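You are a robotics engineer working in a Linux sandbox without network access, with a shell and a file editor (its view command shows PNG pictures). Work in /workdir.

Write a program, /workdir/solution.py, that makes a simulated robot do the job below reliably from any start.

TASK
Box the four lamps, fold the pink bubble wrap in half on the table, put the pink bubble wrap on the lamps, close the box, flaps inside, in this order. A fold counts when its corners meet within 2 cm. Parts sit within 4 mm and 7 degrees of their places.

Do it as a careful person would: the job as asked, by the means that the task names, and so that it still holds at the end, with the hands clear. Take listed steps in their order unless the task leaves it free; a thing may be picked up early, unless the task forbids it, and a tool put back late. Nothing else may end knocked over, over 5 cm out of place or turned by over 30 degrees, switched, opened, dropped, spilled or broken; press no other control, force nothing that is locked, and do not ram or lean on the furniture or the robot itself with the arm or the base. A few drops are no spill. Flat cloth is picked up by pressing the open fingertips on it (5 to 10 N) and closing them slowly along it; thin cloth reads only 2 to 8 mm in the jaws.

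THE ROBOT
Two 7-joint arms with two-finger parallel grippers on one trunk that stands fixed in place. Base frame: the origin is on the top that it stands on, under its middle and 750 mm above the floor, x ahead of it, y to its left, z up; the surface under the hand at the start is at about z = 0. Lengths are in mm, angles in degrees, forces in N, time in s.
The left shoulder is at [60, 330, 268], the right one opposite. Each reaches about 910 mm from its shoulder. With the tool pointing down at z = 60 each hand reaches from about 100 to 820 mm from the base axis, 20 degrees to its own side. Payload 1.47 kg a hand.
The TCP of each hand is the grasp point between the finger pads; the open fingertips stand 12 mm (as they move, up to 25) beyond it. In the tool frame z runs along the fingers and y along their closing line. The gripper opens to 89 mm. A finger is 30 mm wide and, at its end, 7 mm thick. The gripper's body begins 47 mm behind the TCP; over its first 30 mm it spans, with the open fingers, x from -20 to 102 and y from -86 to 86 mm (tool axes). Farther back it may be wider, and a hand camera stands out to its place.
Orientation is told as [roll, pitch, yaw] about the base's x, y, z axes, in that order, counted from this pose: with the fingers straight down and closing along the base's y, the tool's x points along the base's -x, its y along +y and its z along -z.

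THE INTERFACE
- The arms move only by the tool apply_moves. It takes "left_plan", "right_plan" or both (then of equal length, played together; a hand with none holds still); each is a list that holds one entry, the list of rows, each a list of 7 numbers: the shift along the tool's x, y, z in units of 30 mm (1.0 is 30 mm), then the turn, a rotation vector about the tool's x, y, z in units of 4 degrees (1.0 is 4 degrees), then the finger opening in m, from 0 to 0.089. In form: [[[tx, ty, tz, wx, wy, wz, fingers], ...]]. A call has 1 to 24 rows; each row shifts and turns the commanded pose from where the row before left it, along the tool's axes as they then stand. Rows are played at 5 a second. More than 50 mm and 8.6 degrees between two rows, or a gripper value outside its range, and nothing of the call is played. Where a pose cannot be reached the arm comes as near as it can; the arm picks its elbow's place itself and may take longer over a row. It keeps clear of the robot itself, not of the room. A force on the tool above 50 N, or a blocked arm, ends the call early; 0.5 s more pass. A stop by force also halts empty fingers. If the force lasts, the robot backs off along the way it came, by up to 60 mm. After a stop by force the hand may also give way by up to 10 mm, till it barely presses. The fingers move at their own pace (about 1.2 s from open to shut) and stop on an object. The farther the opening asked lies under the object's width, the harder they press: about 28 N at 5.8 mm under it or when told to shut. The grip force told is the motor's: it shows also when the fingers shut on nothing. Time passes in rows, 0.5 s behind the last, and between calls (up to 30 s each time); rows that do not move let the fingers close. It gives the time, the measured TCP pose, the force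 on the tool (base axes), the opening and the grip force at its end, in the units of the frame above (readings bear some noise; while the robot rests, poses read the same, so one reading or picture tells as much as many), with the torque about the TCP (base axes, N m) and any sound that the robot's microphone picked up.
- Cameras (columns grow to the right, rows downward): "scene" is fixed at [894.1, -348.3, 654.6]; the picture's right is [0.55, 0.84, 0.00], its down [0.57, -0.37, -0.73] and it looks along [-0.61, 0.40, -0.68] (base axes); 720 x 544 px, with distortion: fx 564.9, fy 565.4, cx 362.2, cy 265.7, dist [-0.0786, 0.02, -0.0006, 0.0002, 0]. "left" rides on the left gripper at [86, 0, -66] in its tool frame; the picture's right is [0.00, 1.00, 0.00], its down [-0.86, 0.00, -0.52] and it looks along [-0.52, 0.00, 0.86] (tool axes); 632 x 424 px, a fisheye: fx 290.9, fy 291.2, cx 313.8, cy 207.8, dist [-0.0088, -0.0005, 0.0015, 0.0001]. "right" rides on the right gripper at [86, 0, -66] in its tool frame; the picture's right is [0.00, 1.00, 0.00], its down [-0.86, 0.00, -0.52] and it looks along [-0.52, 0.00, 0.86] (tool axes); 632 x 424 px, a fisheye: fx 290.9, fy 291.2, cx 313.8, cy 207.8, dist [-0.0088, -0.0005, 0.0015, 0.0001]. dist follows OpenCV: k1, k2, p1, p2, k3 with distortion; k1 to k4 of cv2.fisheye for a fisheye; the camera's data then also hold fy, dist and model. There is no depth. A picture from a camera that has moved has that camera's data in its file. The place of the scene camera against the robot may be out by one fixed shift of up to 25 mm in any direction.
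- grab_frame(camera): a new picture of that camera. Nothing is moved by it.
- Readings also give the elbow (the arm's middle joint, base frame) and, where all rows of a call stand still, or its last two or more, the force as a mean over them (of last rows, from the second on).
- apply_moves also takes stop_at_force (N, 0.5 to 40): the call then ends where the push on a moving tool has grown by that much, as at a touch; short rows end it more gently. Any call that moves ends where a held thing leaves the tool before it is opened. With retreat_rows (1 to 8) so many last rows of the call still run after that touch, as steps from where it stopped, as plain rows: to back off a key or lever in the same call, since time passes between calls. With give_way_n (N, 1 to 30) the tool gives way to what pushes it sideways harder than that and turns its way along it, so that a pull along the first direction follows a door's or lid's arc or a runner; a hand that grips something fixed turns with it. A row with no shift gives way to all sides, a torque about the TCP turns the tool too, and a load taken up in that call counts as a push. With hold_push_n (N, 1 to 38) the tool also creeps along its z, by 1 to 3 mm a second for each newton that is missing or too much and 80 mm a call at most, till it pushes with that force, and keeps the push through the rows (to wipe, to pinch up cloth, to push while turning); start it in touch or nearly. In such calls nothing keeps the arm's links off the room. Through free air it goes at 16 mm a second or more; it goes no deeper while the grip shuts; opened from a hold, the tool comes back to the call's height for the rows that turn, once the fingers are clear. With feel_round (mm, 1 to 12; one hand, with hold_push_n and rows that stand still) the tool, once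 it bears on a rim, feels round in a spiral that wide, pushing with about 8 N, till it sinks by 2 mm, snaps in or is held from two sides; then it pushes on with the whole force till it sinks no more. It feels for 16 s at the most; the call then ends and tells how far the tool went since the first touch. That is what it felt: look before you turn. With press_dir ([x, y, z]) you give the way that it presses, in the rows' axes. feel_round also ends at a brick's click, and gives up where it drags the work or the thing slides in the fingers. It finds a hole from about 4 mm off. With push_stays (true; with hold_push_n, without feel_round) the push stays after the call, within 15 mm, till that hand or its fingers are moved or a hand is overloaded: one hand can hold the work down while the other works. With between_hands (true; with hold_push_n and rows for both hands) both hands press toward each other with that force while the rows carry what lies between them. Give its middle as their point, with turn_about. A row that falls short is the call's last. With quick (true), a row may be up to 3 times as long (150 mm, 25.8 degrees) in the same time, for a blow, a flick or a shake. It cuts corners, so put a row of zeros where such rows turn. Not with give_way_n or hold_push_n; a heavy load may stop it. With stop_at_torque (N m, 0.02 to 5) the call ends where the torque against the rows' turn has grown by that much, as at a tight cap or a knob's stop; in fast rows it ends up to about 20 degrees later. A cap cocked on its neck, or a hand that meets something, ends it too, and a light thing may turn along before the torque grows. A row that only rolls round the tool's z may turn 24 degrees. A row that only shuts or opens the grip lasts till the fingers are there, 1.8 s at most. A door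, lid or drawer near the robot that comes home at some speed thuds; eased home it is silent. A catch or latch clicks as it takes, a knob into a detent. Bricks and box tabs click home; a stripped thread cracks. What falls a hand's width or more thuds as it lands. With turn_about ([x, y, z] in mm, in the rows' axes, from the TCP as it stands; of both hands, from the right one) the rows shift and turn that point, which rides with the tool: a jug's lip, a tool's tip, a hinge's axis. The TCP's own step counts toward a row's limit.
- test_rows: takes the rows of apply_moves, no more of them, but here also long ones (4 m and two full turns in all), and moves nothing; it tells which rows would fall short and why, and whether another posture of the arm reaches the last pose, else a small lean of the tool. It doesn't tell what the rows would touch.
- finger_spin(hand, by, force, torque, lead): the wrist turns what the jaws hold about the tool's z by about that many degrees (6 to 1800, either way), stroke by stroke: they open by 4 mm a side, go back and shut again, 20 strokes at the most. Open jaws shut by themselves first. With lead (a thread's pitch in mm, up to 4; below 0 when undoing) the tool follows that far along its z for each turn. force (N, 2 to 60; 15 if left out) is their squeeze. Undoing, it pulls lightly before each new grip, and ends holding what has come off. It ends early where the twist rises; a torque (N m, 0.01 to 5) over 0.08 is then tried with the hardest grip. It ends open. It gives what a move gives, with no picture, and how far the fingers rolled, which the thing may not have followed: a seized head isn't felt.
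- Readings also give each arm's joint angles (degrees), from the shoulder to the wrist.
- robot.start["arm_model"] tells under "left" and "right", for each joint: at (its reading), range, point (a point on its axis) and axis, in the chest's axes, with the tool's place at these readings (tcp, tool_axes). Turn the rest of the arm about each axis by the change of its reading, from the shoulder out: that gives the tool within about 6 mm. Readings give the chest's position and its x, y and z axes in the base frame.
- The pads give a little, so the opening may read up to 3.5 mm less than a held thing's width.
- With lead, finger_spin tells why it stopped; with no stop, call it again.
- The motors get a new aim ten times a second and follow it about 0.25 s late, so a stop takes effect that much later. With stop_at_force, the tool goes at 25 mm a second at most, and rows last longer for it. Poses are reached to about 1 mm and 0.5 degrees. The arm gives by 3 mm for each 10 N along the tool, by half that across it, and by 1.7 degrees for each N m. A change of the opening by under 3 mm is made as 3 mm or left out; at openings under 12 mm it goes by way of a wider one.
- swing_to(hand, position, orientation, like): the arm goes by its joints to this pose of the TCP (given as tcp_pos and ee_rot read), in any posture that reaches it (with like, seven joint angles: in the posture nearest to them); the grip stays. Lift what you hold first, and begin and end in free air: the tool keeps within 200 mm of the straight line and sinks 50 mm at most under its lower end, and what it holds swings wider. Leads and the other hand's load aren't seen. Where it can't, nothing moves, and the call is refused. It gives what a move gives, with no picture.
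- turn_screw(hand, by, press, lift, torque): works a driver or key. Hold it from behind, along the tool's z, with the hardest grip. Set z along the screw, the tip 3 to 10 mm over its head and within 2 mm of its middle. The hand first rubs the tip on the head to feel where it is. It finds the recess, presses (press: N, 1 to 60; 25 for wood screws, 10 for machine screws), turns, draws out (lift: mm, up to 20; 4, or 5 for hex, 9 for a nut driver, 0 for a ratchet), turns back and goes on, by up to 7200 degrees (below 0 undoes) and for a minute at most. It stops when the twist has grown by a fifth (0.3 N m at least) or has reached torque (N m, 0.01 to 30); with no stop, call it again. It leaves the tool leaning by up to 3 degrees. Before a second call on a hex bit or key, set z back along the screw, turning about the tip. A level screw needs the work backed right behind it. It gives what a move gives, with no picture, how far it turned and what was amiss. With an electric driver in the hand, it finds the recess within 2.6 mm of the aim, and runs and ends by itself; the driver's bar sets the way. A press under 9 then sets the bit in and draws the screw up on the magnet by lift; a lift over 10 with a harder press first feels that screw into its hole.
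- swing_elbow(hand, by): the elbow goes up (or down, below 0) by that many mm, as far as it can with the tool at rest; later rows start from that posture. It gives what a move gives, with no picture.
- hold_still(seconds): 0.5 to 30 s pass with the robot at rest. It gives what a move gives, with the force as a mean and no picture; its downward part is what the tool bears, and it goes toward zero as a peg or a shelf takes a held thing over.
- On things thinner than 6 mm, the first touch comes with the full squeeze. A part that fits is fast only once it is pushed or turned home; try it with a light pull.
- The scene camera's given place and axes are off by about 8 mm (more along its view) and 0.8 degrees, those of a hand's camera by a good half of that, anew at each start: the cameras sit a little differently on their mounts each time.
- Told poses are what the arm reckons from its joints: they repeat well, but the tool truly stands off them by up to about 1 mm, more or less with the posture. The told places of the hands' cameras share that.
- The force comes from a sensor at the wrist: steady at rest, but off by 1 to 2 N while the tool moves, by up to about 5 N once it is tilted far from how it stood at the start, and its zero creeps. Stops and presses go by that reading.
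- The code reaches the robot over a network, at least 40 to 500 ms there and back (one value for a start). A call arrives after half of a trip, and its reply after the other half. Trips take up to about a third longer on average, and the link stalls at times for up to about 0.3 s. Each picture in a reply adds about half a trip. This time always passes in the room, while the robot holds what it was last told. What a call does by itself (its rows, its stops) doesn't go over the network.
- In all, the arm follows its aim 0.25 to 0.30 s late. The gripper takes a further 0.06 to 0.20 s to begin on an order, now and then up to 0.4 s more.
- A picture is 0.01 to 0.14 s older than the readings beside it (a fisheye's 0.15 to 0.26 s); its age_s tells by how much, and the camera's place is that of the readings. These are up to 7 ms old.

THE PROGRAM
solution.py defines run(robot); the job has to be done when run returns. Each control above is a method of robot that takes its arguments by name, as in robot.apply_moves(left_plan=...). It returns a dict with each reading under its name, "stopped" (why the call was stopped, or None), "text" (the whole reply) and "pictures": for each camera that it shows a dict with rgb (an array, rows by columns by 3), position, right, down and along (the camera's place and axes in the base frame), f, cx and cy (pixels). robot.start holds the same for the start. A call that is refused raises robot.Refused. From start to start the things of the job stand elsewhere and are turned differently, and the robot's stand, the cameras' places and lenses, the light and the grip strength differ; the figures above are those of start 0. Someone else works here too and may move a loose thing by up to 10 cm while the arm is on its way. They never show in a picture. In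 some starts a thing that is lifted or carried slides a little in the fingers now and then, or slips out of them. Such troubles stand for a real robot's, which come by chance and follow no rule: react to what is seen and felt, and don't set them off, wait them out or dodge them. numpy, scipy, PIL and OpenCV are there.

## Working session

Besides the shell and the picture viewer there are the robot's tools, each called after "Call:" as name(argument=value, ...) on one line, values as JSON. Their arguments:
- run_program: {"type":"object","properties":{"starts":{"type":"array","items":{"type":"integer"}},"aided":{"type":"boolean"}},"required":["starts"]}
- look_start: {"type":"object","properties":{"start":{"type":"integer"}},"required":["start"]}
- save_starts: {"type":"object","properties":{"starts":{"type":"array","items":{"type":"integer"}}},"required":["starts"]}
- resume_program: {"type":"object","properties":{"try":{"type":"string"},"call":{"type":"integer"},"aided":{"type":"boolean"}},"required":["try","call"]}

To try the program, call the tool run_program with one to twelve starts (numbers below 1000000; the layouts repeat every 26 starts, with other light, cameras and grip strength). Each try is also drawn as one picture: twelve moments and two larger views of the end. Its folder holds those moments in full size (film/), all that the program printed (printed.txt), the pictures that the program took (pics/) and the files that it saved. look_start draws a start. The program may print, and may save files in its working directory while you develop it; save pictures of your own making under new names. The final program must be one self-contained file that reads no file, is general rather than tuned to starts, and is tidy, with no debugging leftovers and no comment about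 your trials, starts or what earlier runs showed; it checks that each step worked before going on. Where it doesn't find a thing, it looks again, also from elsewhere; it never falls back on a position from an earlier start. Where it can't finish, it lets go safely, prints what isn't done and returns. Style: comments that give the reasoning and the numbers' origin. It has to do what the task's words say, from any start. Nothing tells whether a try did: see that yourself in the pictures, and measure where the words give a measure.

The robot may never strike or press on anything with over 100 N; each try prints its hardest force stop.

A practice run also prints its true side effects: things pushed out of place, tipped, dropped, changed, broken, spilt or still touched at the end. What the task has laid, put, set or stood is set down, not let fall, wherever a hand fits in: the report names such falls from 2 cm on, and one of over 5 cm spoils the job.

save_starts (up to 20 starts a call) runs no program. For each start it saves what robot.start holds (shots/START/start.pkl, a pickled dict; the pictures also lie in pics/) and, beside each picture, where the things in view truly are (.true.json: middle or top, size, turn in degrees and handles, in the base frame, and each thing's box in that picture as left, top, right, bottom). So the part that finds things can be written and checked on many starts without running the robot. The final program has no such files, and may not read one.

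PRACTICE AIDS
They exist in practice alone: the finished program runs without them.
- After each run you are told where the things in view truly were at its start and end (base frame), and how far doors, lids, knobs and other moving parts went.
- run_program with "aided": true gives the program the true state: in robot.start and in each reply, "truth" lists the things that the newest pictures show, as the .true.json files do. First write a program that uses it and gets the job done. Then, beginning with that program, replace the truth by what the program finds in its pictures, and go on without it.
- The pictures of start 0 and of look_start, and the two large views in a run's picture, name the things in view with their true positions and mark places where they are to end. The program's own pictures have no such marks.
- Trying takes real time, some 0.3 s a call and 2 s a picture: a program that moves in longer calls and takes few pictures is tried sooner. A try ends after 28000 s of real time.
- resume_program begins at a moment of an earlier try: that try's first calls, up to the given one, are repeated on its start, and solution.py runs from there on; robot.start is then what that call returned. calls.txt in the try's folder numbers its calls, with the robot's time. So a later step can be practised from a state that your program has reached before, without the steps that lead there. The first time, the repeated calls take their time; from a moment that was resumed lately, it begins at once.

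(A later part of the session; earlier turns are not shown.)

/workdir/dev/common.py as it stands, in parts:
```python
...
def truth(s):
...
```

```bash
cd /workdir; ls; ls dev runs; cat dev/lib.py; cat dev/steps.py
```

```text
__pycache__
dev
pics
runs
shots
solution.py
start0
dev:
a.png
b.png
common.py
e1.py
e2.py
e3.py
e4.py
e5.py
e6.py
e7.py
e8.py
e9.py
lay0.png
lay1.png
layouts.py
lib.py
m0.png
m1.png
mk.sh
mont.py
steps.py

runs:
002_start1
004_start0
005_start9
006_start9
007_start9
008_start9
009_start35
009_start9
010_start24
010_start35
010_start9
011_start0
011_start9
012_start0
012_start12
import time, json, pickle
import numpy as np, cv2
from scipy.spatial.transform import Rotation as Rot, Slerp
R0=np.diag([-1.,1.,-1.])
Z=np.array([0,0,1.])
def unit(v): v=np.asarray(v,float); return v/np.linalg.norm(v)
def rpy2R(r): return Rot.from_euler('xyz',r,degrees=True).as_matrix()@R0
def R2rpy(R): return Rot.from_matrix(R@R0).as_euler('xyz',degrees=True)
def rot(axis,deg): return Rot.from_rotvec(unit(axis)*np.radians(deg)).as_matrix()
def down(yaw): return rpy2R([0,0,yaw])
def frame(z,x):
    z=unit(z); x=np.asarray(x,float); x=unit(x-z*(x@z)); return np.column_stack([x,np.cross(z,x),z])
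np.set_printoptions(precision=1,suppress=True,linewidth=200)
BASE={'left':np.array([60,330,0.]),'right':np.array([60,-330,0.])}
def heading(d): return np.degrees(np.arctan2(d[1],d[0]))
def azim(h,p,R=R0): return heading(p-R[:,2]*247-BASE[h])
def split(R):
    ax=np.cross(-Z,R[:,2]); n=np.linalg.norm(ax)
    t=ax/n*np.arctan2(n,-R[2,2]) if n>1e-9 else np.zeros(3)
    x=Rot.from_rotvec(-t).as_matrix()@R[:,0]
    return heading(-x),t
def easy(h,p,yaw):
    rho=(yaw-azim(h,np.asarray(p,float)))%360
    return yaw if 90<=rho<=270 else yaw+180
def lean(toward,deg): return rot(np.cross(Z,toward),deg)
class Bot:
    def __init__(s,robot):
        s.r=robot; s.last=robot.start; s.truth={}; s.take(robot.start); s.n=0
        s.p={};s.R={};s.g={}
        for h in('left','right'): s.sync(h); s.g[h]=min(89,s.last[h+'_grip_width']+0.3)
    def take(s,rep):
        if 'left_tcp_pos' in rep: s.last=rep
        s.rep=rep
        tr=rep.get('truth')
        if tr:
            if isinstance(tr,dict): tr=tr.get('things',tr)
            for t in tr:
                n=t['name']
                if 'wrapped lamp' in n: n='lamp%d'%round(max(t['size']))
                s.truth[n]=t
        return rep
    def pos(s,h): return np.array(s.last[h+'_tcp_pos'],float)
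    def ori(s,h): return rpy2R(s.last[h+'_ee_rot'])
    def force(s,h): return np.array(s.last[h+'_ft_force'],float)
    def width(s,h): return s.last[h+'_grip_width']
    def sync(s,h): s.p[h]=s.pos(h); s.R[h]=s.ori(h)
    def poses(s,h,way,step=45,turn=8):
        p,R,g=s.p[h],s.R[h],s.g[h]; out=[]
        q7=s.last[h+'_joint angles'][6]
        yaw,t=split(R); want=azim(h,p,R)+(q7+180 if h=='left' else 180-q7); yaw+=360*round((want-yaw)/360)
        for w in way:
            q=p if w[0] is None else np.asarray(w[0],float); Q=R if len(w)<2 or w[1] is None else w[1]; f=g if len(w)<3 or w[2] is None else w[2]
            yaw2,t2=split(Q); az=azim(h,q,Q)
            yaw2=az+(yaw2-az)%360
            if Q is R: yaw2=yaw
            n=max(1,int(np.ceil(max(np.linalg.norm(q-p)/step,(abs(yaw2-yaw)+np.degrees(np.linalg.norm(t2-t)))/turn)-1e-6)), w[3] if len(w)>3 else 1)
            for i in range(1,n+1):
                k=i/n; out.append((p+(q-p)*k,Rot.from_rotvec(t+(t2-t)*k).as_matrix()@down(yaw+(yaw2-yaw)*k),g+(f-g)*k))
            p,R,g,yaw,t=q,Q,f,yaw2,t2
        return out
    def rows(s,h,poses):
        p,R=s.p[h],s.R[h]; rows=[]
        for q,Q,g in poses:
            rows.append([*(R.T@(q-p)/30),*(np.degrees(Rot.from_matrix(R.T@Q).as_rotvec())/4),min(max(g,0),89)/1000]); p,R=q,Q
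        return [[float(x) for x in r] for r in rows]
    def play(s,plans,**kw):
        n=max(len(v) for v in plans.values())
        plans={h:v+[v[-1]]*(n-len(v)) for h,v in plans.items()}
        for i in range(0,n,24):
            rep=s.take(s.r.apply_moves(**{h+'_plan':[s.rows(h,v[i:i+24])] for h,v in plans.items()},**kw))
            for h,v in plans.items(): s.p[h],s.R[h],s.g[h]=v[i:i+24][-1]
            for h in plans:
                e=np.linalg.norm(s.pos(h)-s.p[h])
                if e>8 and not rep['stopped'] and 'hold_push_n' not in kw: s.st(h,'SHORT'); raise RuntimeError('short')
            if rep['stopped'] and 'blocked' in rep['stopped']: raise RuntimeError(rep['stopped'])
            if rep['stopped'] or 'hold_push_n' in kw or 'give_way_n' in kw:
                for h in plans: s.sync(h)
            if rep['stopped']:
                if 'as was asked' not in rep['stopped']: print('   stopped:',rep['stopped'][:120])
                break
        return rep
    def go(s,h,*way,step=45,turn=8,**kw):
        return s.play({h:s.poses(h,way,step,turn)},**kw)
    def grip(s,h,g,n=1,**kw): return s.play({h:[(s.p[h],s.R[h],g)]*n},**kw)
    def look(s,c='scene'):
        rep=s.take(s.r.grab_frame(camera=c)); return rep['pictures'][c]
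    def st(s,h,tag=''):
        print(tag,h,'t=%.1f'%s.last['clock'],'pos',s.pos(h),'err',s.pos(h)-s.p[h],'rot',s.last[h+'_ee_rot'],'F',s.force(h),'w',s.width(h),'gf',s.last[h+'_grasp_force'],'q',np.array(s.last[h+'_joint angles']).astype(int))
    def boxst(s,tag=''):
        t=s.truth; b=t['mailer box']
        print(tag,'BOX',b['centre'],b['yaw'],b['tilt'],{k[11:]:t[k]['now'] for k in t if k.startswith('mailer box ')})
    def boxframe(s):
        t=s.truth; c=np.array(t['mailer box']['centre'],float); c[2]=0
        a=np.array(t['mailer box lid']['axis'],float); yw=t['mailer box']['yaw']
        u=np.array([np.cos(np.radians(yw)),np.sin(np.radians(yw)),0]); u*=-np.sign(u@a); v=np.cross(Z,u)
        return c,u,v
def tip(g): return 12+np.sqrt(55**2-(35.47-(88.7-g)/2)**2)-42.04
def wst(b,tag=''):
    w=b.truth['pink bubble wrap']; C=np.array(w['own_corners'])
    ex=unit(C[3]-C[0]); ey=np.cross(Z,ex)
    d=[(int((C[i]-C[j])@ex),int((C[i]-C[j])@ey)) for i,j in((1,0),(2,3))]
    print(tag,'WRAP',C.astype(int).tolist(),'top',w['top_z'],'d',d,'gaps %.0f %.0f'%(np.linalg.norm(C[0]-C[1]),np.linalg.norm(C[2]-C[3])))
def key(robot): return int(robot.start['pictures']['scene']['position'][0])
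def lampst(b,tag=''):
    c,u,v=b.boxframe(); yaw=np.degrees(np.arctan2(u[1],u[0]))
    print(tag,'box',c[:2],'%.0f'%yaw,[(n[4:],int(round((np.array(t['centre'])-c)@u)),int(round((np.array(t['centre'])-c)@v)),int(t['centre'][2]),int((t['yaw']-yaw+90)%180-90),t['tilt']) for n,t in b.truth.items() if n[:4]=='lamp' and n!='lamps' and np.linalg.norm(np.array(t['centre'])-c)<130])
PARK={'left':np.array([330,480,300.]),'right':np.array([330,-480,300.])}
def park(b,hs=('left','right')):
    b.play({h:b.poses(h,[(np.array([*b.p[h][:2],max(b.p[h][2],250)]),),(PARK[h],down(azim(h,PARK[h])+(120 if h=='left' else -120)))]) for h in hs})
def square(b):
    h='right'
    c,u,v=b.boxframe(); y0=b.truth['table']['top'][1]
    T=np.array([350,y0-245,0]); a0=heading(u); a1=-90
    def pose(cc,a,z):
        vv=np.array([-np.sin(np.radians(a)),np.cos(np.radians(a)),0]); return cc-vv*90+Z*z
    def cost(f): 
        r0=(a0+f-azim(h,pose(c,a0,0)))%360; r1=r0+(a1-a0)-(azim(h,pose(T,a1,0))-azim(h,pose(c,a0,0))); return max(abs(r0-180),abs(r1-180))
    f=min((0,180),key=cost); print('cost',cost(f))
    b.go(h,(pose(c,a0,200),down(a0+f),30),(pose(c,a0,58),)); b.grip(h,0); b.st(h,'wall')
    n=int(abs(a1-a0)/6)+1
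    b.go(h,(pose(T,a0,58),),*[(pose(T,a0+(a1-a0)*i/n,58),down(a0+f+(a1-a0)*i/n)) for i in range(1,n+1)],step=20)
    b.grip(h,30); b.go(h,(b.p[h]+Z*100,)); b.boxst('squared'); b.st(h)
def inner(b):
    h='right'
    for k,(du,dv) in enumerate(((1,0),(-1,0),(0,1),(0,-1))):
        c,u,v=b.boxframe(); R=down(easy(h,c,heading(v)))
        d=u*du+v*dv
        b.go(h,(c+Z*(130 if k==0 else 45),R,0),(c+d*50+Z*45,))
        if k==0:
            b.go(h,(c+d*50+Z*32,),); b.go(h,(c+d*50+Z*20,),step=2,stop_at_force=2); b.st(h,'floor'); b.go(h,(c+d*50+Z*45,))
        b.go(h,(c+d*(90 if du else 78)+Z*45,),step=8); c2,_,_=b.boxframe(); print('wall',du,dv,'tcp from centre %.1f'%((b.pos(h)-c2)@d),'moved %.1f'%((c2-c)@d))
    b.go(h,(c+Z*45,),(c+Z*150,))
def lamp(b,n,uu,zr=0,tipz=13):
    L=b.truth[n]; p=np.array(L['centre'],float); w=L['size'][0]; c,u,v=b.boxframe(); q=c+u*uu
    h=min(BASE,key=lambda h:max(np.linalg.norm((p-BASE[h])[:2]),np.linalg.norm(q-BASE[h])))
    o='left' if h=='right' else 'right'
    if np.linalg.norm(b.p[o]-PARK[o])>5: park(b,[o])
    b.go(h,([*b.p[h][:2],150],),([p[0],p[1],150],down(easy(h,p,L['yaw']+90)),w+14),([p[0],p[1],tipz+tip(w)],))
    b.grip(h,0); wd=b.width(h)
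    b.go(h,([p[0],p[1],130],),(q+Z*130,down(easy(h,q,heading(v)))),(q+Z*(tipz+tip(w)+62),))
    b.go(h,(q+Z*(tipz+tip(w)+4+zr),),step=5,stop_at_force=3); b.st(h,n); lampst(b)
    b.grip(h,wd+7); lampst(b,'open')
    b.go(h,(b.p[h]+Z*60,),step=15); lampst(b)
    return h
def spread(b,h,uu,g):
    c,u,v=b.boxframe(); q=c+u*uu
    b.go(h,(q+Z*95,None,0)); b.go(h,(q+Z*38,),step=6,stop_at_force=5); b.st(h,'in')
    b.go(h,(None,None,g,10)); b.st(h,'spread'); lampst(b); b.go(h,(None,None,g-8,2),(b.p[h]+Z*70,)); lampst(b)
def lamps(b):
    h=lamp(b,'lamp170',57); h=lamp(b,'lamp158',-57)
    spread(b,h,0,76)
    h=lamp(b,'lamp171',12)
    spread(b,h,-27,20)
    c,u,v=b.boxframe(); q=c-u*20
    b.go(h,(q+Z*95,None,20),(q+Z*38,),(None,None,37,6)); b.st(h,'spread'); lampst(b); b.go(h,(None,None,28,2),(b.p[h]+Z*70,)); lampst(b)
    h=lamp(b,'lamp134',-20,8)
    b.look(h)
```

```bash
cd /workdir; cat dev/e7.py; cat dev/e9.py; cat dev/mont.py; cat dev/common.py; cat dev/mk.sh; cat runs/012_start0/printed.txt | head -80
```

```text
def pinch(b,h,p,R,g,n=12):
    b.go(h,([p[0],p[1],100],R,g),([p[0],p[1],tip(g)+12],))
    b.go(h,([p[0],p[1],tip(g)-5],),step=3,stop_at_force=3)
    b.go(h,(None,None,g,1),(None,None,0,n),(None,None,0,2),hold_push_n=7)
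    print('pinched',b.width(h),b.last[h+'_grasp_force'])
def run(robot):
    b=Bot(robot); h='left'
    psi,g={1022:(5,40),755:(10,40),866:(7,60)}[int(robot.start['pictures']['scene']['position'][0])]
    W=np.array(b.truth['pink bubble wrap']['own_corners'])
    p=W.mean(0)
    b.play({'right':b.poses('right',[([330,-300,300],down(0))]),h:b.poses(h,[([p[0],p[1],200],down(psi),g)])})
    pinch(b,h,p,down(psi),g); wst(b,psi)
    b.go(h,(b.p[h]+Z*180,down(0)),step=20); wst(b)
    R=rot([1,0,0],-45)@down(0)
    def tcp(y,z): return np.array([p[0],p[1]+y,z])-R[:,2]*24
    b.go(h,(tcp(-20,170),R),step=15,turn=6); wst(b)
    b.go(h,*[(tcp(y,z),) for y,z in ((30,120),(80,70),(120,35),(145,12))],step=12); wst(b)
    b.grip(h,25); b.go(h,(b.p[h]-R[:,2]*40,),(b.p[h]+Z*120,down(0)),step=15); b.look(h); wst(b,'released')
    W=np.array(b.truth['pink bubble wrap']['own_corners'])
    p=W.mean(0)+[0,65,0]
    pinch(b,h,p,down(0),50); wst(b)
    b.go(h,(b.p[h]+Z*100,),step=20); wst(b)
    b.go(h,(b.p[h]-Z*92,),step=20); b.grip(h,50); b.go(h,(b.p[h]+Z*100,),step=20); b.look(h); wst(b)
PARK={'left':np.array([330,480,300.]),'right':np.array([330,-480,300.])}
def park(b,hs=('left','right')):
    b.play({h:b.poses(h,[(np.array([*b.p[h][:2],max(b.p[h][2],250)]),),(PARK[h],down(azim(h,PARK[h])+(120 if h=='left' else -120)))]) for h in hs})
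def square(b):
    h='right'
    c,u,v=b.boxframe(); y0=b.truth['table']['top'][1]
    T=np.array([350,y0-245,0]); a0=heading(u); a1=-90
    def pose(cc,a,z):
        vv=np.array([-np.sin(np.radians(a)),np.cos(np.radians(a)),0]); return cc-vv*90+Z*z
    def cost(f): 
        r0=(a0+f-azim(h,pose(c,a0,0)))%360; r1=r0+(a1-a0)-(azim(h,pose(T,a1,0))-azim(h,pose(c,a0,0))); return max(abs(r0-180),abs(r1-180))
    f=min((0,180),key=cost); print('cost',cost(f))
    b.go(h,(pose(c,a0,200),down(a0+f),30),(pose(c,a0,58),)); b.grip(h,0); b.st(h,'wall')
    n=int(abs(a1-a0)/6)+1
    b.go(h,(pose(T,a0,58),),*[(pose(T,a0+(a1-a0)*i/n,58),down(a0+f+(a1-a0)*i/n)) for i in range(1,n+1)],step=20)
    b.grip(h,30); b.go(h,(b.p[h]+Z*100,)); b.boxst('squared'); b.st(h)
def inner(b):
    h='right'
    for k,(du,dv) in enumerate(((1,0),(-1,0),(0,1),(0,-1))):
        c,u,v=b.boxframe(); R=down(easy(h,c,heading(v)))
        d=u*du+v*dv
        b.go(h,(c+Z*(130 if k==0 else 45),R,0),(c+d*50+Z*45,))
        if k==0:
            b.go(h,(c+d*50+Z*32,),); b.go(h,(c+d*50+Z*20,),step=2,stop_at_force=2); b.st(h,'floor'); b.go(h,(c+d*50+Z*45,))
        b.go(h,(c+d*(90 if du else 78)+Z*45,),step=8); c2,_,_=b.boxframe(); print('wall',du,dv,'tcp from centre %.1f'%((b.pos(h)-c2)@d),'moved %.1f'%((c2-c)@d))
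    b.go(h,(c+Z*45,),(c+Z*150,))
def lamp(b,n,uu,zr=0,tipz=13):
    L=b.truth[n]; p=np.array(L['centre'],float); w=L['size'][0]; c,u,v=b.boxframe(); q=c+u*uu
    h=min(BASE,key=lambda h:max(np.linalg.norm((p-BASE[h])[:2]),np.linalg.norm(q-BASE[h])))
    o='left' if h=='right' else 'right'
    if np.linalg.norm(b.p[o]-PARK[o])>5: park(b,[o])
    b.go(h,([*b.p[h][:2],150],),([p[0],p[1],150],down(easy(h,p,L['yaw']+90)),w+14),([p[0],p[1],tipz+tip(w)],))
    b.grip(h,0); wd=b.width(h)
    b.go(h,([p[0],p[1],130],),(q+Z*130,down(easy(h,q,heading(v)))),(q+Z*(tipz+tip(w)+62),))
    b.go(h,(q+Z*(tipz+tip(w)+4+zr),),step=5,stop_at_force=3); b.st(h,n); lampst(b)
    b.grip(h,wd+7); lampst(b,'open')
    b.go(h,(b.p[h]+Z*60,),step=15); lampst(b)
    return h
def spread(b,h,uu,g):
    c,u,v=b.boxframe(); q=c+u*uu
    b.go(h,(q+Z*95,None,0)); b.go(h,(q+Z*38,),step=6,stop_at_force=5); b.st(h,'in')
    b.go(h,(None,None,g,10)); b.st(h,'spread'); lampst(b); b.go(h,(None,None,g-8,2),(b.p[h]+Z*70,)); lampst(b)
def lamps(b):
    h=lamp(b,'lamp170',57); h=lamp(b,'lamp158',-57)
    spread(b,h,0,76)
    h=lamp(b,'lamp171',12)
    spread(b,h,-27,20)
    c,u,v=b.boxframe(); q=c-u*20
    b.go(h,(q+Z*95,None,20),(q+Z*38,),(None,None,37,6)); b.st(h,'spread'); lampst(b); b.go(h,(None,None,28,2),(b.p[h]+Z*70,)); lampst(b)
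    h=lamp(b,'lamp134',-20,8)
    b.look(h)
def run(robot):
    b=Bot(robot); b.look('left'); b.look('right'); park(b); b.st('left'); b.st('right'); square(b)
    if key(robot)==894: inner(b)
    b.look(); lamps(b); park(b)
import sys,glob,cv2,numpy as np,os
# usage: mont.py run first last [cam] [cols] [w] -> dev/a.png
run=sys.argv[1]; run=sorted(glob.glob('/workdir/runs/*'))[-1] if run=='last' else glob.glob(f'/workdir/runs/{run}*')[0]
fs=sorted(glob.glob(run+'/pics/*.png'))
a,b=int(sys.argv[2]),int(sys.argv[3]); cam=sys.argv[4] if len(sys.argv)>4 else 'all'
cols=int(sys.argv[5]) if len(sys.argv)>5 else 3; w=int(sys.argv[6]) if len(sys.argv)>6 else 560
if cam!='all': fs=[f for f in fs if any(c in os.path.basename(f) for c in cam.split(','))]
fs=fs[a:b or None] if a<0 else [f for f in fs if a<=int(os.path.basename(f).split('_')[0])<=b]
crop=[int(x) for x in sys.argv[7].split(',')] if len(sys.argv)>7 else None
ims=[]
for f in fs:
    im=cv2.imread(f)
    if crop: im=im[crop[1]:crop[3],crop[0]:crop[2]]
    im=(255*(im/255.)**0.75).astype(np.uint8)
    h=int(w*im.shape[0]/im.shape[1]); im=cv2.resize(im,(w,h),interpolation=cv2.INTER_AREA if w<im.shape[1] else cv2.INTER_CUBIC)
    cv2.putText(im,os.path.basename(f)[:-4],(4,16),0,0.55,(0,255,255),1); ims.append(im)
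H=max(i.shape[0] for i in ims); ims=[np.pad(i,((0,H-i.shape[0]),(0,0),(0,0))) for i in ims]
while len(ims)%cols: ims.append(np.zeros_like(ims[0]))
cv2.imwrite('/workdir/dev/a.png',np.vstack([np.hstack(ims[i:i+cols]) for i in range(0,len(ims),cols)])); print(run,len(fs))
import pickle, json, numpy as np, cv2
def load(s):
    d=pickle.load(open(f'/workdir/shots/{s}/start.pkl','rb'))
    return d
def truth(s):
    out={}; lamps=[]
    for c in ('scene','left','right'):
        for t in json.load(open(f'/workdir/shots/{s}/pics/000_{c}.true.json'))['things']:
            if 'wrapped lamp' in t['name']:
                if not any(l['centre']==t['centre'] for l in lamps): lamps.append(t)
            else: out.setdefault(t['name'],t)
    out['L']=sorted(lamps,key=lambda t:t['centre'][1])
    return out
#!/bin/bash
cd /workdir; cat dev/lib.py dev/$1 > solution.py; python3 -m py_compile solution.py
 left t=5.3 pos [329.8 480.7 300.6] err [-0.2  0.7  0.6] rot [0.3, 0.2, 149.0] F [-0.1 -0.2  0. ] w 88.7 gf 0.1 q [ 24 -45 -37 133 -25  85 -33]
 right t=5.3 pos [ 329.6 -480.6  300.9] err [-0.4 -0.6  0.9] rot [-0.2, 0.1, -149.0] F [-0.2  0.2  0.2] w 88.7 gf 0.0 q [ -6 -35 -17 134  -9  79 -49]
cost 124.01934998982645
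wall right t=9.5 pos [ 378.3 -285.9   58.7] err [-0.5  0.8  0.7] rot [-0.1, -0.1, 167.0] F [0.2 0.4 0.2] w 2.9 gf 25.3 q [ -5  -8  14 158   4  29  17]
squared BOX [349.0, -195.0, 30.0] -90.0 0 {'lid': 181.1, 'left flap': 180.2, 'tuck flap': 68.0, 'right flap': 152.2}
 right t=16.3 pos [ 260.  -195.   159.3] err [0.  0.  1.3] rot [-0.2, -0.2, 90.2] F [ 0.1 -0.2  0.4] w 30.0 gf 0.0 q [  2 -51  30 164  26  65 101]
floor right t=22.7 pos [ 349.1 -244.5   27.2] err [0. 0. 0.] rot [0.2, 0.1, -179.8] F [0.3 0.3 0.6] w 0.0 gf 22.0 q [  5  -4  11 163   2  21  14]
wall 1 0 tcp from centre 84.3 moved 6.0
wall -1 0 tcp from centre 83.8 moved 6.0
wall 0 1 tcp from centre 73.0 moved 5.0
wall 0 -1 tcp from centre 72.2 moved 6.0
lamp170 right t=51.7 pos [ 346.8 -251.3   42.2] err [0. 0. 0.] rot [-0.3, -0.3, 180.0] F [0.2 0.2 1.1] w 46.4 gf 25.1 q [  4  -9  11 163   5  25  11]
 box [ 346. -195.] -90 [('170', 56, -1, 24, 1, 1)]
open box [ 346. -196.] -90 [('170', 56, -1, 24, 1, 0)]
 box [ 346. -197.] -90 [('170', 56, -1, 24, 1, 0)]
   stopped: stopped in row 1 (right hand): the held thing left the tool; the commanded pose is now the measured one
lamp158 right t=66.4 pos [ 346.1 -141.5   39. ] err [ 0.1 -1.5 -0.4] rot [0.0, 0.2, 180.0] F [0.2 0.2 0.3] w 31.9 gf 18.6 q [  6   0  27 155   0  25  33]
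 box [ 343. -195.] -92 [('170', 54, -2, 24, 0, 0)]
open box [ 343. -195.] -92 [('170', 54, -2, 24, 0, 0)]
 box [ 343. -195.] -92 [('170', 54, -2, 24, 0, 0)]
in right t=73.8 pos [ 342.6 -196.2   37.7] err [-0.4 -1.2 -0.3] rot [0.1, 0.1, -179.9] F [0.  0.6 0.1] w 0.0 gf 22.9 q [  4  -5  22 161   5  24  21]
spread right t=79.0 pos [ 342.9 -195.9   37.7] err [-0.1 -0.9 -0.3] rot [0.0, 0.2, -179.9] F [-0.1  0.9  0.1] w 76.0 gf 0.0 q [  4  -5  22 161   5  24  21]
 box [ 343. -198.] -91 [('170', 72, -3, 24, 0, 0)]
 box [ 343. -198.] -91 [('170', 72, -3, 24, 0, 0)]
lamp171 right t=91.5 pos [ 343.1 -210.8   41. ] err [ 0.3 -0.8  0.2] rot [0.0, 0.1, 179.0] F [ 0.   0.5 -0.4] w 34.0 gf 27.9 q [  1  -7  23 162   7  25  18]
 box [ 343. -198.] -91 [('170', 72, -3, 24, 0, 0), ('171', 13, 0, 26, -2, 0)]
open box [ 343. -198.] -91 [('170', 72, -3, 24, 0, 0), ('171', 13, 1, 24, -2, 0)]
 box [ 343. -198.] -91 [('170', 72, -3, 24, 0, 0), ('171', 13, 1, 24, -2, 0)]
in right t=98.7 pos [ 343.8 -171.9   38.2] err [ 0.3 -0.9  0.2] rot [0.0, 0.1, 179.0] F [0.  0.4 0.4] w 0.0 gf 18.6 q [  2  -3  27 158   4  24  27]
spread right t=101.4 pos [ 343.8 -172.    38.2] err [ 0.3 -1.   0.2] rot [0.0, 0.1, 179.0] F [0.  0.6 0.4] w 19.9 gf 0.0 q [  2  -3  27 158   4  24  27]
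 box [ 343. -198.] -91 [('170', 72, -3, 24, 0, 0), ('171', 16, 0, 24, -3, 0)]
 box [ 343. -198.] -91 [('170', 72, -3, 24, 0, 0), ('171', 16, 0, 24, -3, 0)]
   stopped: stopped in row 4 (right hand): the force on the tool passed its limit at 50 N (the readings are from after the stop); th
spread right t=104.7 pos [ 344.3 -179.1   57.5] err [0. 0. 0.] rot [0.3, -0.2, 178.9] F [-1.6  0.   4.9] w 23.2 gf 0.1 q [  3  -8  26 158   7  29  23]
 box [ 343. -198.] -91 [('170', 72, -3, 24, 0, 0), ('171', 16, 0, 24, -3, 0)]
 box [ 343. -198.] -91 [('170', 72, -3, 24, 0, 0), ('171', 19, 0, 24, -2, 0)]
lamp134 right t=118.6 pos [ 343.9 -177.7   61.9] err [0. 0. 0.] rot [-0.1, -0.2, 179.2] F [-0.3  0.2 -0.2] w 39.5 gf 26.5 q [  0  -9  29 158   9  30  21]
 box [ 343. -198.] -91 [('170', 72, -3, 24, 0, 0), ('134', -20, 1, 46, -1, 0), ('171', 20, 0, 24, -2, 0)]
open box [ 343. -198.] -91 [('170', 72, -3, 24, 0, 0), ('134', -20, 0, 24, -3, 0), ('171', 22, 0, 24, -4, 0)]
 box [ 343. -198.] -91 [('170', 72, -3, 24, 0, 0), ('134', -20, 0, 24, -3, 0), ('171', 22, 0, 24, -4, 0)]
```

View /workdir/start0/pics/000_scene.png

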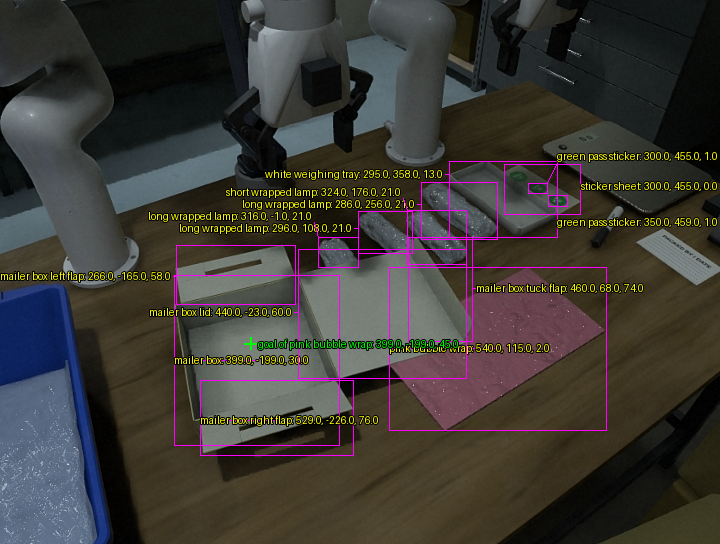

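```bash
cd /workdir; ls runs/012_start0 runs/012_start0/film runs/012_start0/pics; sed -n 1,70p runs/012_start0/calls.txt | cut -c1-200; python3 -c "
import sys; sys.path.insert(0,'dev')
from common import *
t=truth(0)
for k,v in t.items(): print(k,v)
"
```

```text
runs/012_start0:
calls.txt
film
film.png
pics
printed.txt
solution.py

runs/012_start0/film:
00_0s.png
01_13s.png
02_25s.png
03_32s.png
04_44s.png
05_59s.png
06_74s.png
07_85s.png
08_99s.png
09_105s.png
10_119s.png
11_125s.png

runs/012_start0/pics:
000_left.json
000_left.png
000_right.json
000_right.png
000_scene.json
000_scene.png
001_left.json
001_left.png
002_right.json
002_right.png
026_scene.json
026_scene.png
073_right.json
073_right.png
1 0.1 s grab_frame
2 0.4 s grab_frame
3 5.3 s apply_moves
4 8.0 s apply_moves
5 9.5 s apply_moves
6 13.4 s apply_moves
7 15.0 s apply_moves
8 16.3 s apply_moves
9 20.1 s apply_moves
10 21.0 s apply_moves
11 22.7 s apply_moves
12 23.7 s apply_moves
13 25.4 s apply_moves
14 27.0 s apply_moves
15 28.7 s apply_moves
16 30.3 s apply_moves
17 31.8 s apply_moves
18 33.3 s apply_moves
19 34.9 s apply_moves
20 36.6 s apply_moves
21 36.8 s grab_frame
22 41.4 s apply_moves
23 43.5 s apply_moves
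24 48.2 s apply_moves
25 51.7 s apply_moves
26 53.8 s apply_moves
27 55.3 s apply_moves
28 58.9 s apply_moves
29 61.2 s apply_moves
30 63.3 s apply_moves
31 66.4 s apply_moves
32 68.1 s apply_moves
33 69.7 s apply_moves
34 70.8 s apply_moves
35 73.8 s apply_moves
36 79.0 s apply_moves
37 80.7 s apply_moves
38 83.8 s apply_moves
39 85.3 s apply_moves
40 88.4 s apply_moves
41 91.5 s apply_moves
42 92.7 s apply_moves
43 94.2 s apply_moves
44 95.7 s apply_moves
45 98.7 s apply_moves
46 101.4 s apply_moves
47 103.2 s apply_moves
48 104.7 s apply_moves
49 107.6 s apply_moves
50 110.9 s apply_moves
51 113.0 s apply_moves
52 116.1 s apply_moves
53 118.6 s apply_moves
54 119.9 s apply_moves
55 121.4 s apply_moves
56 121.6 s grab_frame
57 125.2 s apply_moves
mailer box {'name': 'mailer box', 'centre': [399.0, -199.0, 30.0], 'size': [200.0, 182.0, 60.0], 'yaw': -13.0, 'tilt': 0, 'foot_top_z': [0.0, 60.0], 'box': [174, 275, 339, 445]}
pink bubble wrap {'name': 'pink bubble wrap', 'centre': [540.0, 115.0, 2.0], 'corners': [[622.0, -40.0, 2.0], [622.0, 270.0, 2.0], [458.0, 270.0, 2.0], [458.0, -40.0, 3.0]], 'top_z': 3.0, 'own_corners': [[458.0, 270.0, 2.0], [458.0, -40.0, 3.0], [622.0, -40.0, 2.0], [622.0, 270.0, 2.0]], 'lies_open': 1.0, 'box': [389, 267, 606, 430]}
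table {'name': 'table', 'top': [350.0, 50.0, 0.0], 'size': [1460.0, 800.0], 'yaw': -90.0}
lamps {'name': 'lamps', 'top': [399.0, -199.0, 45.0], 'size': [190.0, 172.0], 'yaw': -13.0}
mailer box lid {'name': 'mailer box lid', 'centre': [440.0, -23.0, 60.0], 'handles': [[458.0, 55.0, 58.0]], 'moves': 'turns', 'axis': [-0.97, 0.23, 0.0], 'pivot': [420.0, -110.0, 62.0], 'now': 180.9, 'shut_open': [0.0, 180.0], 'box': [298, 249, 466, 378]}
mailer box left flap {'name': 'mailer box left flap', 'centre': [266.0, -165.0, 58.0], 'handles': [[233.0, -160.0, 57.0]], 'moves': 'turns', 'axis': [-0.23, -0.97, 0.0], 'pivot': [302.0, -176.0, 58.0], 'now': 180.1, 'shut_open': [0.0, 180.0], 'box': [176, 245, 295, 304]}
mailer box tuck flap {'name': 'mailer box tuck flap', 'centre': [460.0, 68.0, 74.0], 'handles': [[462.0, 71.0, 80.0]], 'moves': 'turns', 'axis': [0.97, -0.23, 0.0], 'pivot': [460.0, 62.0, 60.0], 'now': 68.0, 'shut_open': [90.0, 0.0], 'box': [408, 237, 472, 341]}
mailer box right flap {'name': 'mailer box right flap', 'centre': [529.0, -226.0, 76.0], 'handles': [[557.0, -236.0, 90.0]], 'moves': 'turns', 'axis': [0.23, 0.97, 0.0], 'pivot': [496.0, -221.0, 58.0], 'now': 152.1, 'shut_open': [0.0, 180.0], 'box': [200, 380, 353, 455]}
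white weighing tray {'name': 'white weighing tray', 'centre': [295.0, 358.0, 13.0], 'size': [100.0, 200.0, 25.0], 'yaw': -90.0, 'tilt': 0, 'foot_top_z': [0.0, 25.0], 'box': [449, 161, 557, 237]}
green pass sticker {'name': 'green pass sticker', 'centre': [350.0, 459.0, 1.0], 'size': [36.0, 36.0, 0.0], 'yaw': -70.0, 'tilt': 0, 'foot_top_z': [1.0, 1.0], 'box': [548, 195, 567, 206]}
sticker sheet {'name': 'sticker sheet', 'centre': [300.0, 455.0, 0.0], 'size': [70.0, 160.0, 0.0], 'yaw': -86.0, 'tilt': 0, 'foot_top_z': [0.0, 0.0], 'box': [504, 164, 580, 214]}
L [{'name': 'long wrapped lamp', 'centre': [316.0, -1.0, 21.0], 'size': [51.0, 158.0, 42.0], 'yaw': -100.0, 'tilt': 0, 'foot_top_z': [0.0, 42.0], 'box': [318, 237, 358, 267]}, {'name': 'long wrapped lamp', 'centre': [296.0, 108.0, 21.0], 'size': [40.0, 171.0, 42.0], 'yaw': -88.0, 'tilt': 0, 'foot_top_z': [0.0, 42.0], 'box': [358, 211, 412, 253]}, {'name': 'short wrapped lamp', 'centre': [324.0, 176.0, 21.0], 'size': [44.0, 134.0, 42.0], 'yaw': -92.0, 'tilt': 0, 'foot_top_z': [0.0, 42.0], 'box': [407, 210, 466, 264]}, {'name': 'long wrapped lamp', 'centre': [286.0, 256.0, 21.0], 'size': [51.0, 170.0, 42.0], 'yaw': -87.0, 'tilt': 0, 'foot_top_z': [0.0, 42.0], 'box': [421, 182, 497, 239]}]
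```

View /workdir/runs/012_start0/film.png

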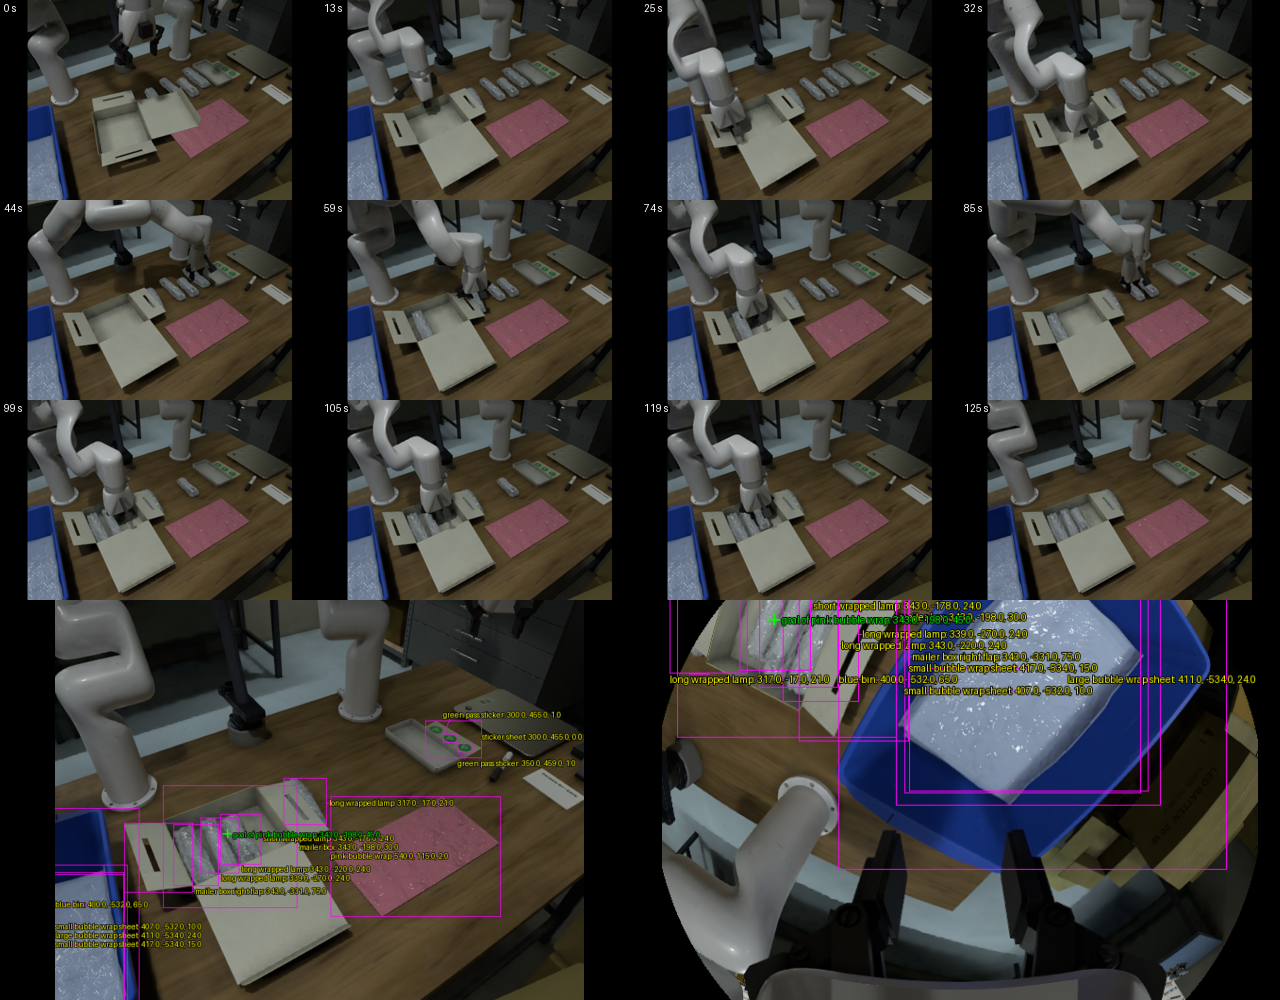

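```bash
cd /workdir; python3 -c "
import sys; sys.path.insert(0,'dev')
from common import *
for s in range(26):
    t=truth(s); y0=t['table']['top'][1]
    b=t.get('blue bin'); bx=t['mailer box']
    a=np.array(t['mailer box lid']['axis']); ya=np.degrees(np.arctan2(-a[1],-a[0]))
    print(s,'y0',int(y0),'box',int(bx['centre'][0]),int(bx['centre'][1]-y0),int(ya),'bin',b and (b['centre'][0],b['centre'][1]-y0,b['size'],b['yaw']),[(int(l['centre'][0]),int(l['centre'][1]-y0),int(l['size'][1]),int((l['yaw']+180)%180-90)) for l in t['L']], 'wrap',t['pink bubble wrap']['centre'][0],t['pink bubble wrap']['centre'][1]-y0)
"; tail -5 runs/012_start12/printed.txt; tail -3 runs/012_start12/calls.txt
```

```text
0 y0 50 box 399 -249 -13 bin None [(316, -51, 158, -10), (296, 58, 171, 2), (324, 126, 134, -2), (286, 206, 170, 3)] wrap 540.0 65.0
 box [ 348. -284.] -90 [('170', 72, 0, 24, 2, 0), ('171', 31, 1, 24, -1, 0), ('158', -73, -1, 24, 4, 0)]
lamp134 right t=98.4 pos [ 348.2 -264.1   50.1] err [0. 0. 0.] rot [-0.3, 0.2, 179.9] F [ 0.  -0.2 -0.4] w 39.2 gf 25.5 q [ 30 -12 -19 164  -8  27  18]
 box [ 348. -283.] -90 [('170', 72, 0, 24, 2, 0), ('134', -19, 0, 32, -2, 0), ('171', 31, 1, 24, -2, 0), ('158', -73, -1, 24, 4, 0)]
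open box [ 348. -282.] -90 [('170', 72, 0, 24, 2, 0), ('134', -18, -1, 24, -2, 0), ('171', 32, 1, 24, -2, 2), ('158', -74, -1, 25, 4, 2)]
 box [ 348. -282.] -90 [('170', 72, 0, 24, 2, 0), ('134', -18, -1, 24, -2, 0), ('171', 29, 0, 24, -1, 0), ('158', -72, -1, 24, 4, 0)]
44 100.9 s apply_moves
45 100.9 s grab_frame
46 103.4 s apply_movesTraceback (most recent call last):
  File "<string>", line 5, in <module>
    t=truth(s); y0=t['table']['top'][1]
                   ~^^^^^^^^^
KeyError: 'table'
```

```bash
cd /workdir; python3 -c "
import sys; sys.path.insert(0,'dev')
from common import *
for s in range(26):
    t=truth(s); y0=t['pink bubble wrap']['centre'][1]-65
    b=t.get('blue bin'); bx=t['mailer box']
    a=np.array(t['mailer box lid']['axis']); ya=np.degrees(np.arctan2(-a[1],-a[0]))
    print(s,'y0',int(y0),'box',int(bx['centre'][0]),int(bx['centre'][1]-y0),int(ya),'bin',b and (b['centre'][0],b['centre'][1]-y0,b['size'],b['yaw']),[(int(l['centre'][0]),int(l['centre'][1]-y0),int(l['size'][1]),int((l['yaw']+180)%180-90)) for l in t['L']], 'wrap',t['pink bubble wrap']['centre'][0])
"
```

```text
0 y0 50 box 399 -249 -13 bin None [(316, -51, 158, -10), (296, 58, 171, 2), (324, 126, 134, -2), (286, 206, 170, 3)] wrap 540.0
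1 y0 -50 box 389 -213 -8 bin None [(237, -34, 158, 7), (262, 61, 171, 2), (336, 126, 134, -4), (263, 204, 170, 3)] wrap 540.0
2 y0 50 box 512 -257 -42 bin None [(370, -15, 158, 8), (258, 63, 171, 4), (299, 132, 134, -5), (342, 206, 170, -3)] wrap 540.0
3 y0 93 box 251 -282 -73 bin None [(367, -89, 158, 12), (309, 18, 171, -5), (384, 87, 134, -1), (271, 160, 170, -5)] wrap 537.0
4 y0 150 box 282 -236 -21 bin None [(323, -36, 158, 25), (310, 60, 171, 2), (318, 127, 134, -1), (284, 208, 170, 7)] wrap 540.0
5 y0 -50 box 246 -190 -73 bin None [(236, -15, 158, 5), (315, 61, 171, -1), (307, 135, 134, -2), (273, 207, 170, -2)] wrap 540.0
6 y0 100 box 287 -230 -87 bin None [(346, -34, 158, 21), (316, 60, 171, 5), (278, 131, 134, -1), (317, 208, 170, 1)] wrap 540.0
7 y0 150 box 328 -211 -13 bin None [(216, -52, 158, -3), (310, 60, 171, 2), (361, 127, 134, -4), (340, 211, 170, 1)] wrap 540.0
8 y0 50 box 388 -242 -71 bin None [(304, -46, 158, 5), (295, 59, 171, 0), (319, 127, 134, -5), (364, 201, 170, -2)] wrap 540.0
9 y0 0 box 296 -216 -95 bin None [(345, -4, 158, 2), (307, 63, 171, 2), (310, 130, 134, 2), (280, 202, 170, -1)] wrap 540.0
10 y0 50 box 408 -237 -18 bin None [(345, -28, 158, -3), (296, 59, 171, 2), (342, 131, 134, -3), (303, 204, 170, -4)] wrap 540.0
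11 y0 -50 box 307 -231 -55 bin None [(272, -22, 158, 0), (296, 64, 171, 4), (274, 128, 134, 0), (321, 204, 170, -3)] wrap 540.0
12 y0 -50 box 466 -221 75 bin None [(225, -41, 158, 23), (318, 61, 171, 1), (341, 125, 134, -5), (325, 198, 170, -2)] wrap 540.0
13 y0 50 box 439 -252 -77 bin None [(225, -37, 158, 28), (261, 61, 171, -1), (244, 133, 134, -9), (245, 212, 170, -1)] wrap 540.0
14 y0 50 box 317 -207 -14 bin None [(286, -22, 158, 4), (331, 62, 171, -5), (310, 130, 134, 2), (218, 204, 170, 2)] wrap 540.0
15 y0 0 box 344 -232 -17 bin None [(220, -49, 158, 17), (338, 63, 171, 3), (327, 140, 134, 1), (304, 208, 170, 0)] wrap 540.0
16 y0 -50 box 404 -222 26 bin None [(295, -31, 158, 17), (310, 60, 171, 2), (300, 121, 134, 0), (320, 208, 170, 7)] wrap 540.0
17 y0 50 box 308 -240 -4 bin None [(216, -40, 158, 6), (276, 60, 171, 5), (310, 130, 134, 2), (290, 207, 170, 2)] wrap 540.0
18 y0 50 box 350 -290 -18 bin None [(251, -45, 158, 3), (282, 60, 171, 0), (328, 130, 134, 0), (232, 207, 170, 1)] wrap 540.0
19 y0 50 box 389 -233 -35 bin None [(255, -29, 158, 13), (344, 60, 171, 5), (310, 130, 134, 2), (320, 197, 170, -1)] wrap 540.0
20 y0 150 box 243 -205 -99 bin None [(299, -37, 158, 5), (304, 58, 171, -1), (244, 131, 134, -7), (299, 207, 170, -3)] wrap 490.0
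21 y0 50 box 405 -227 -4 bin None [(293, -22, 158, -10), (301, 53, 171, -1), (304, 140, 134, -4), (313, 213, 170, 2)] wrap 540.0
22 y0 50 box 385 -246 -95 bin None [(247, -44, 158, 22), (318, 60, 171, 3), (349, 136, 134, 1), (351, 209, 170, 6)] wrap 540.0
23 y0 0 box 335 -221 -10 bin None [(278, 55, 171, -3), (350, 132, 134, 0), (295, 203, 170, 0)] wrap 540.0
24 y0 50 box 333 -235 -94 bin None [(351, -41, 158, -29), (346, 62, 171, -3), (287, 125, 134, -1), (291, 213, 170, 2)] wrap 540.0
25 y0 50 box 360 -236 -6 bin None [(327, -52, 158, 24), (226, 53, 171, -8), (374, 131, 134, -4), (335, 208, 170, 0)] wrap 540.0
```

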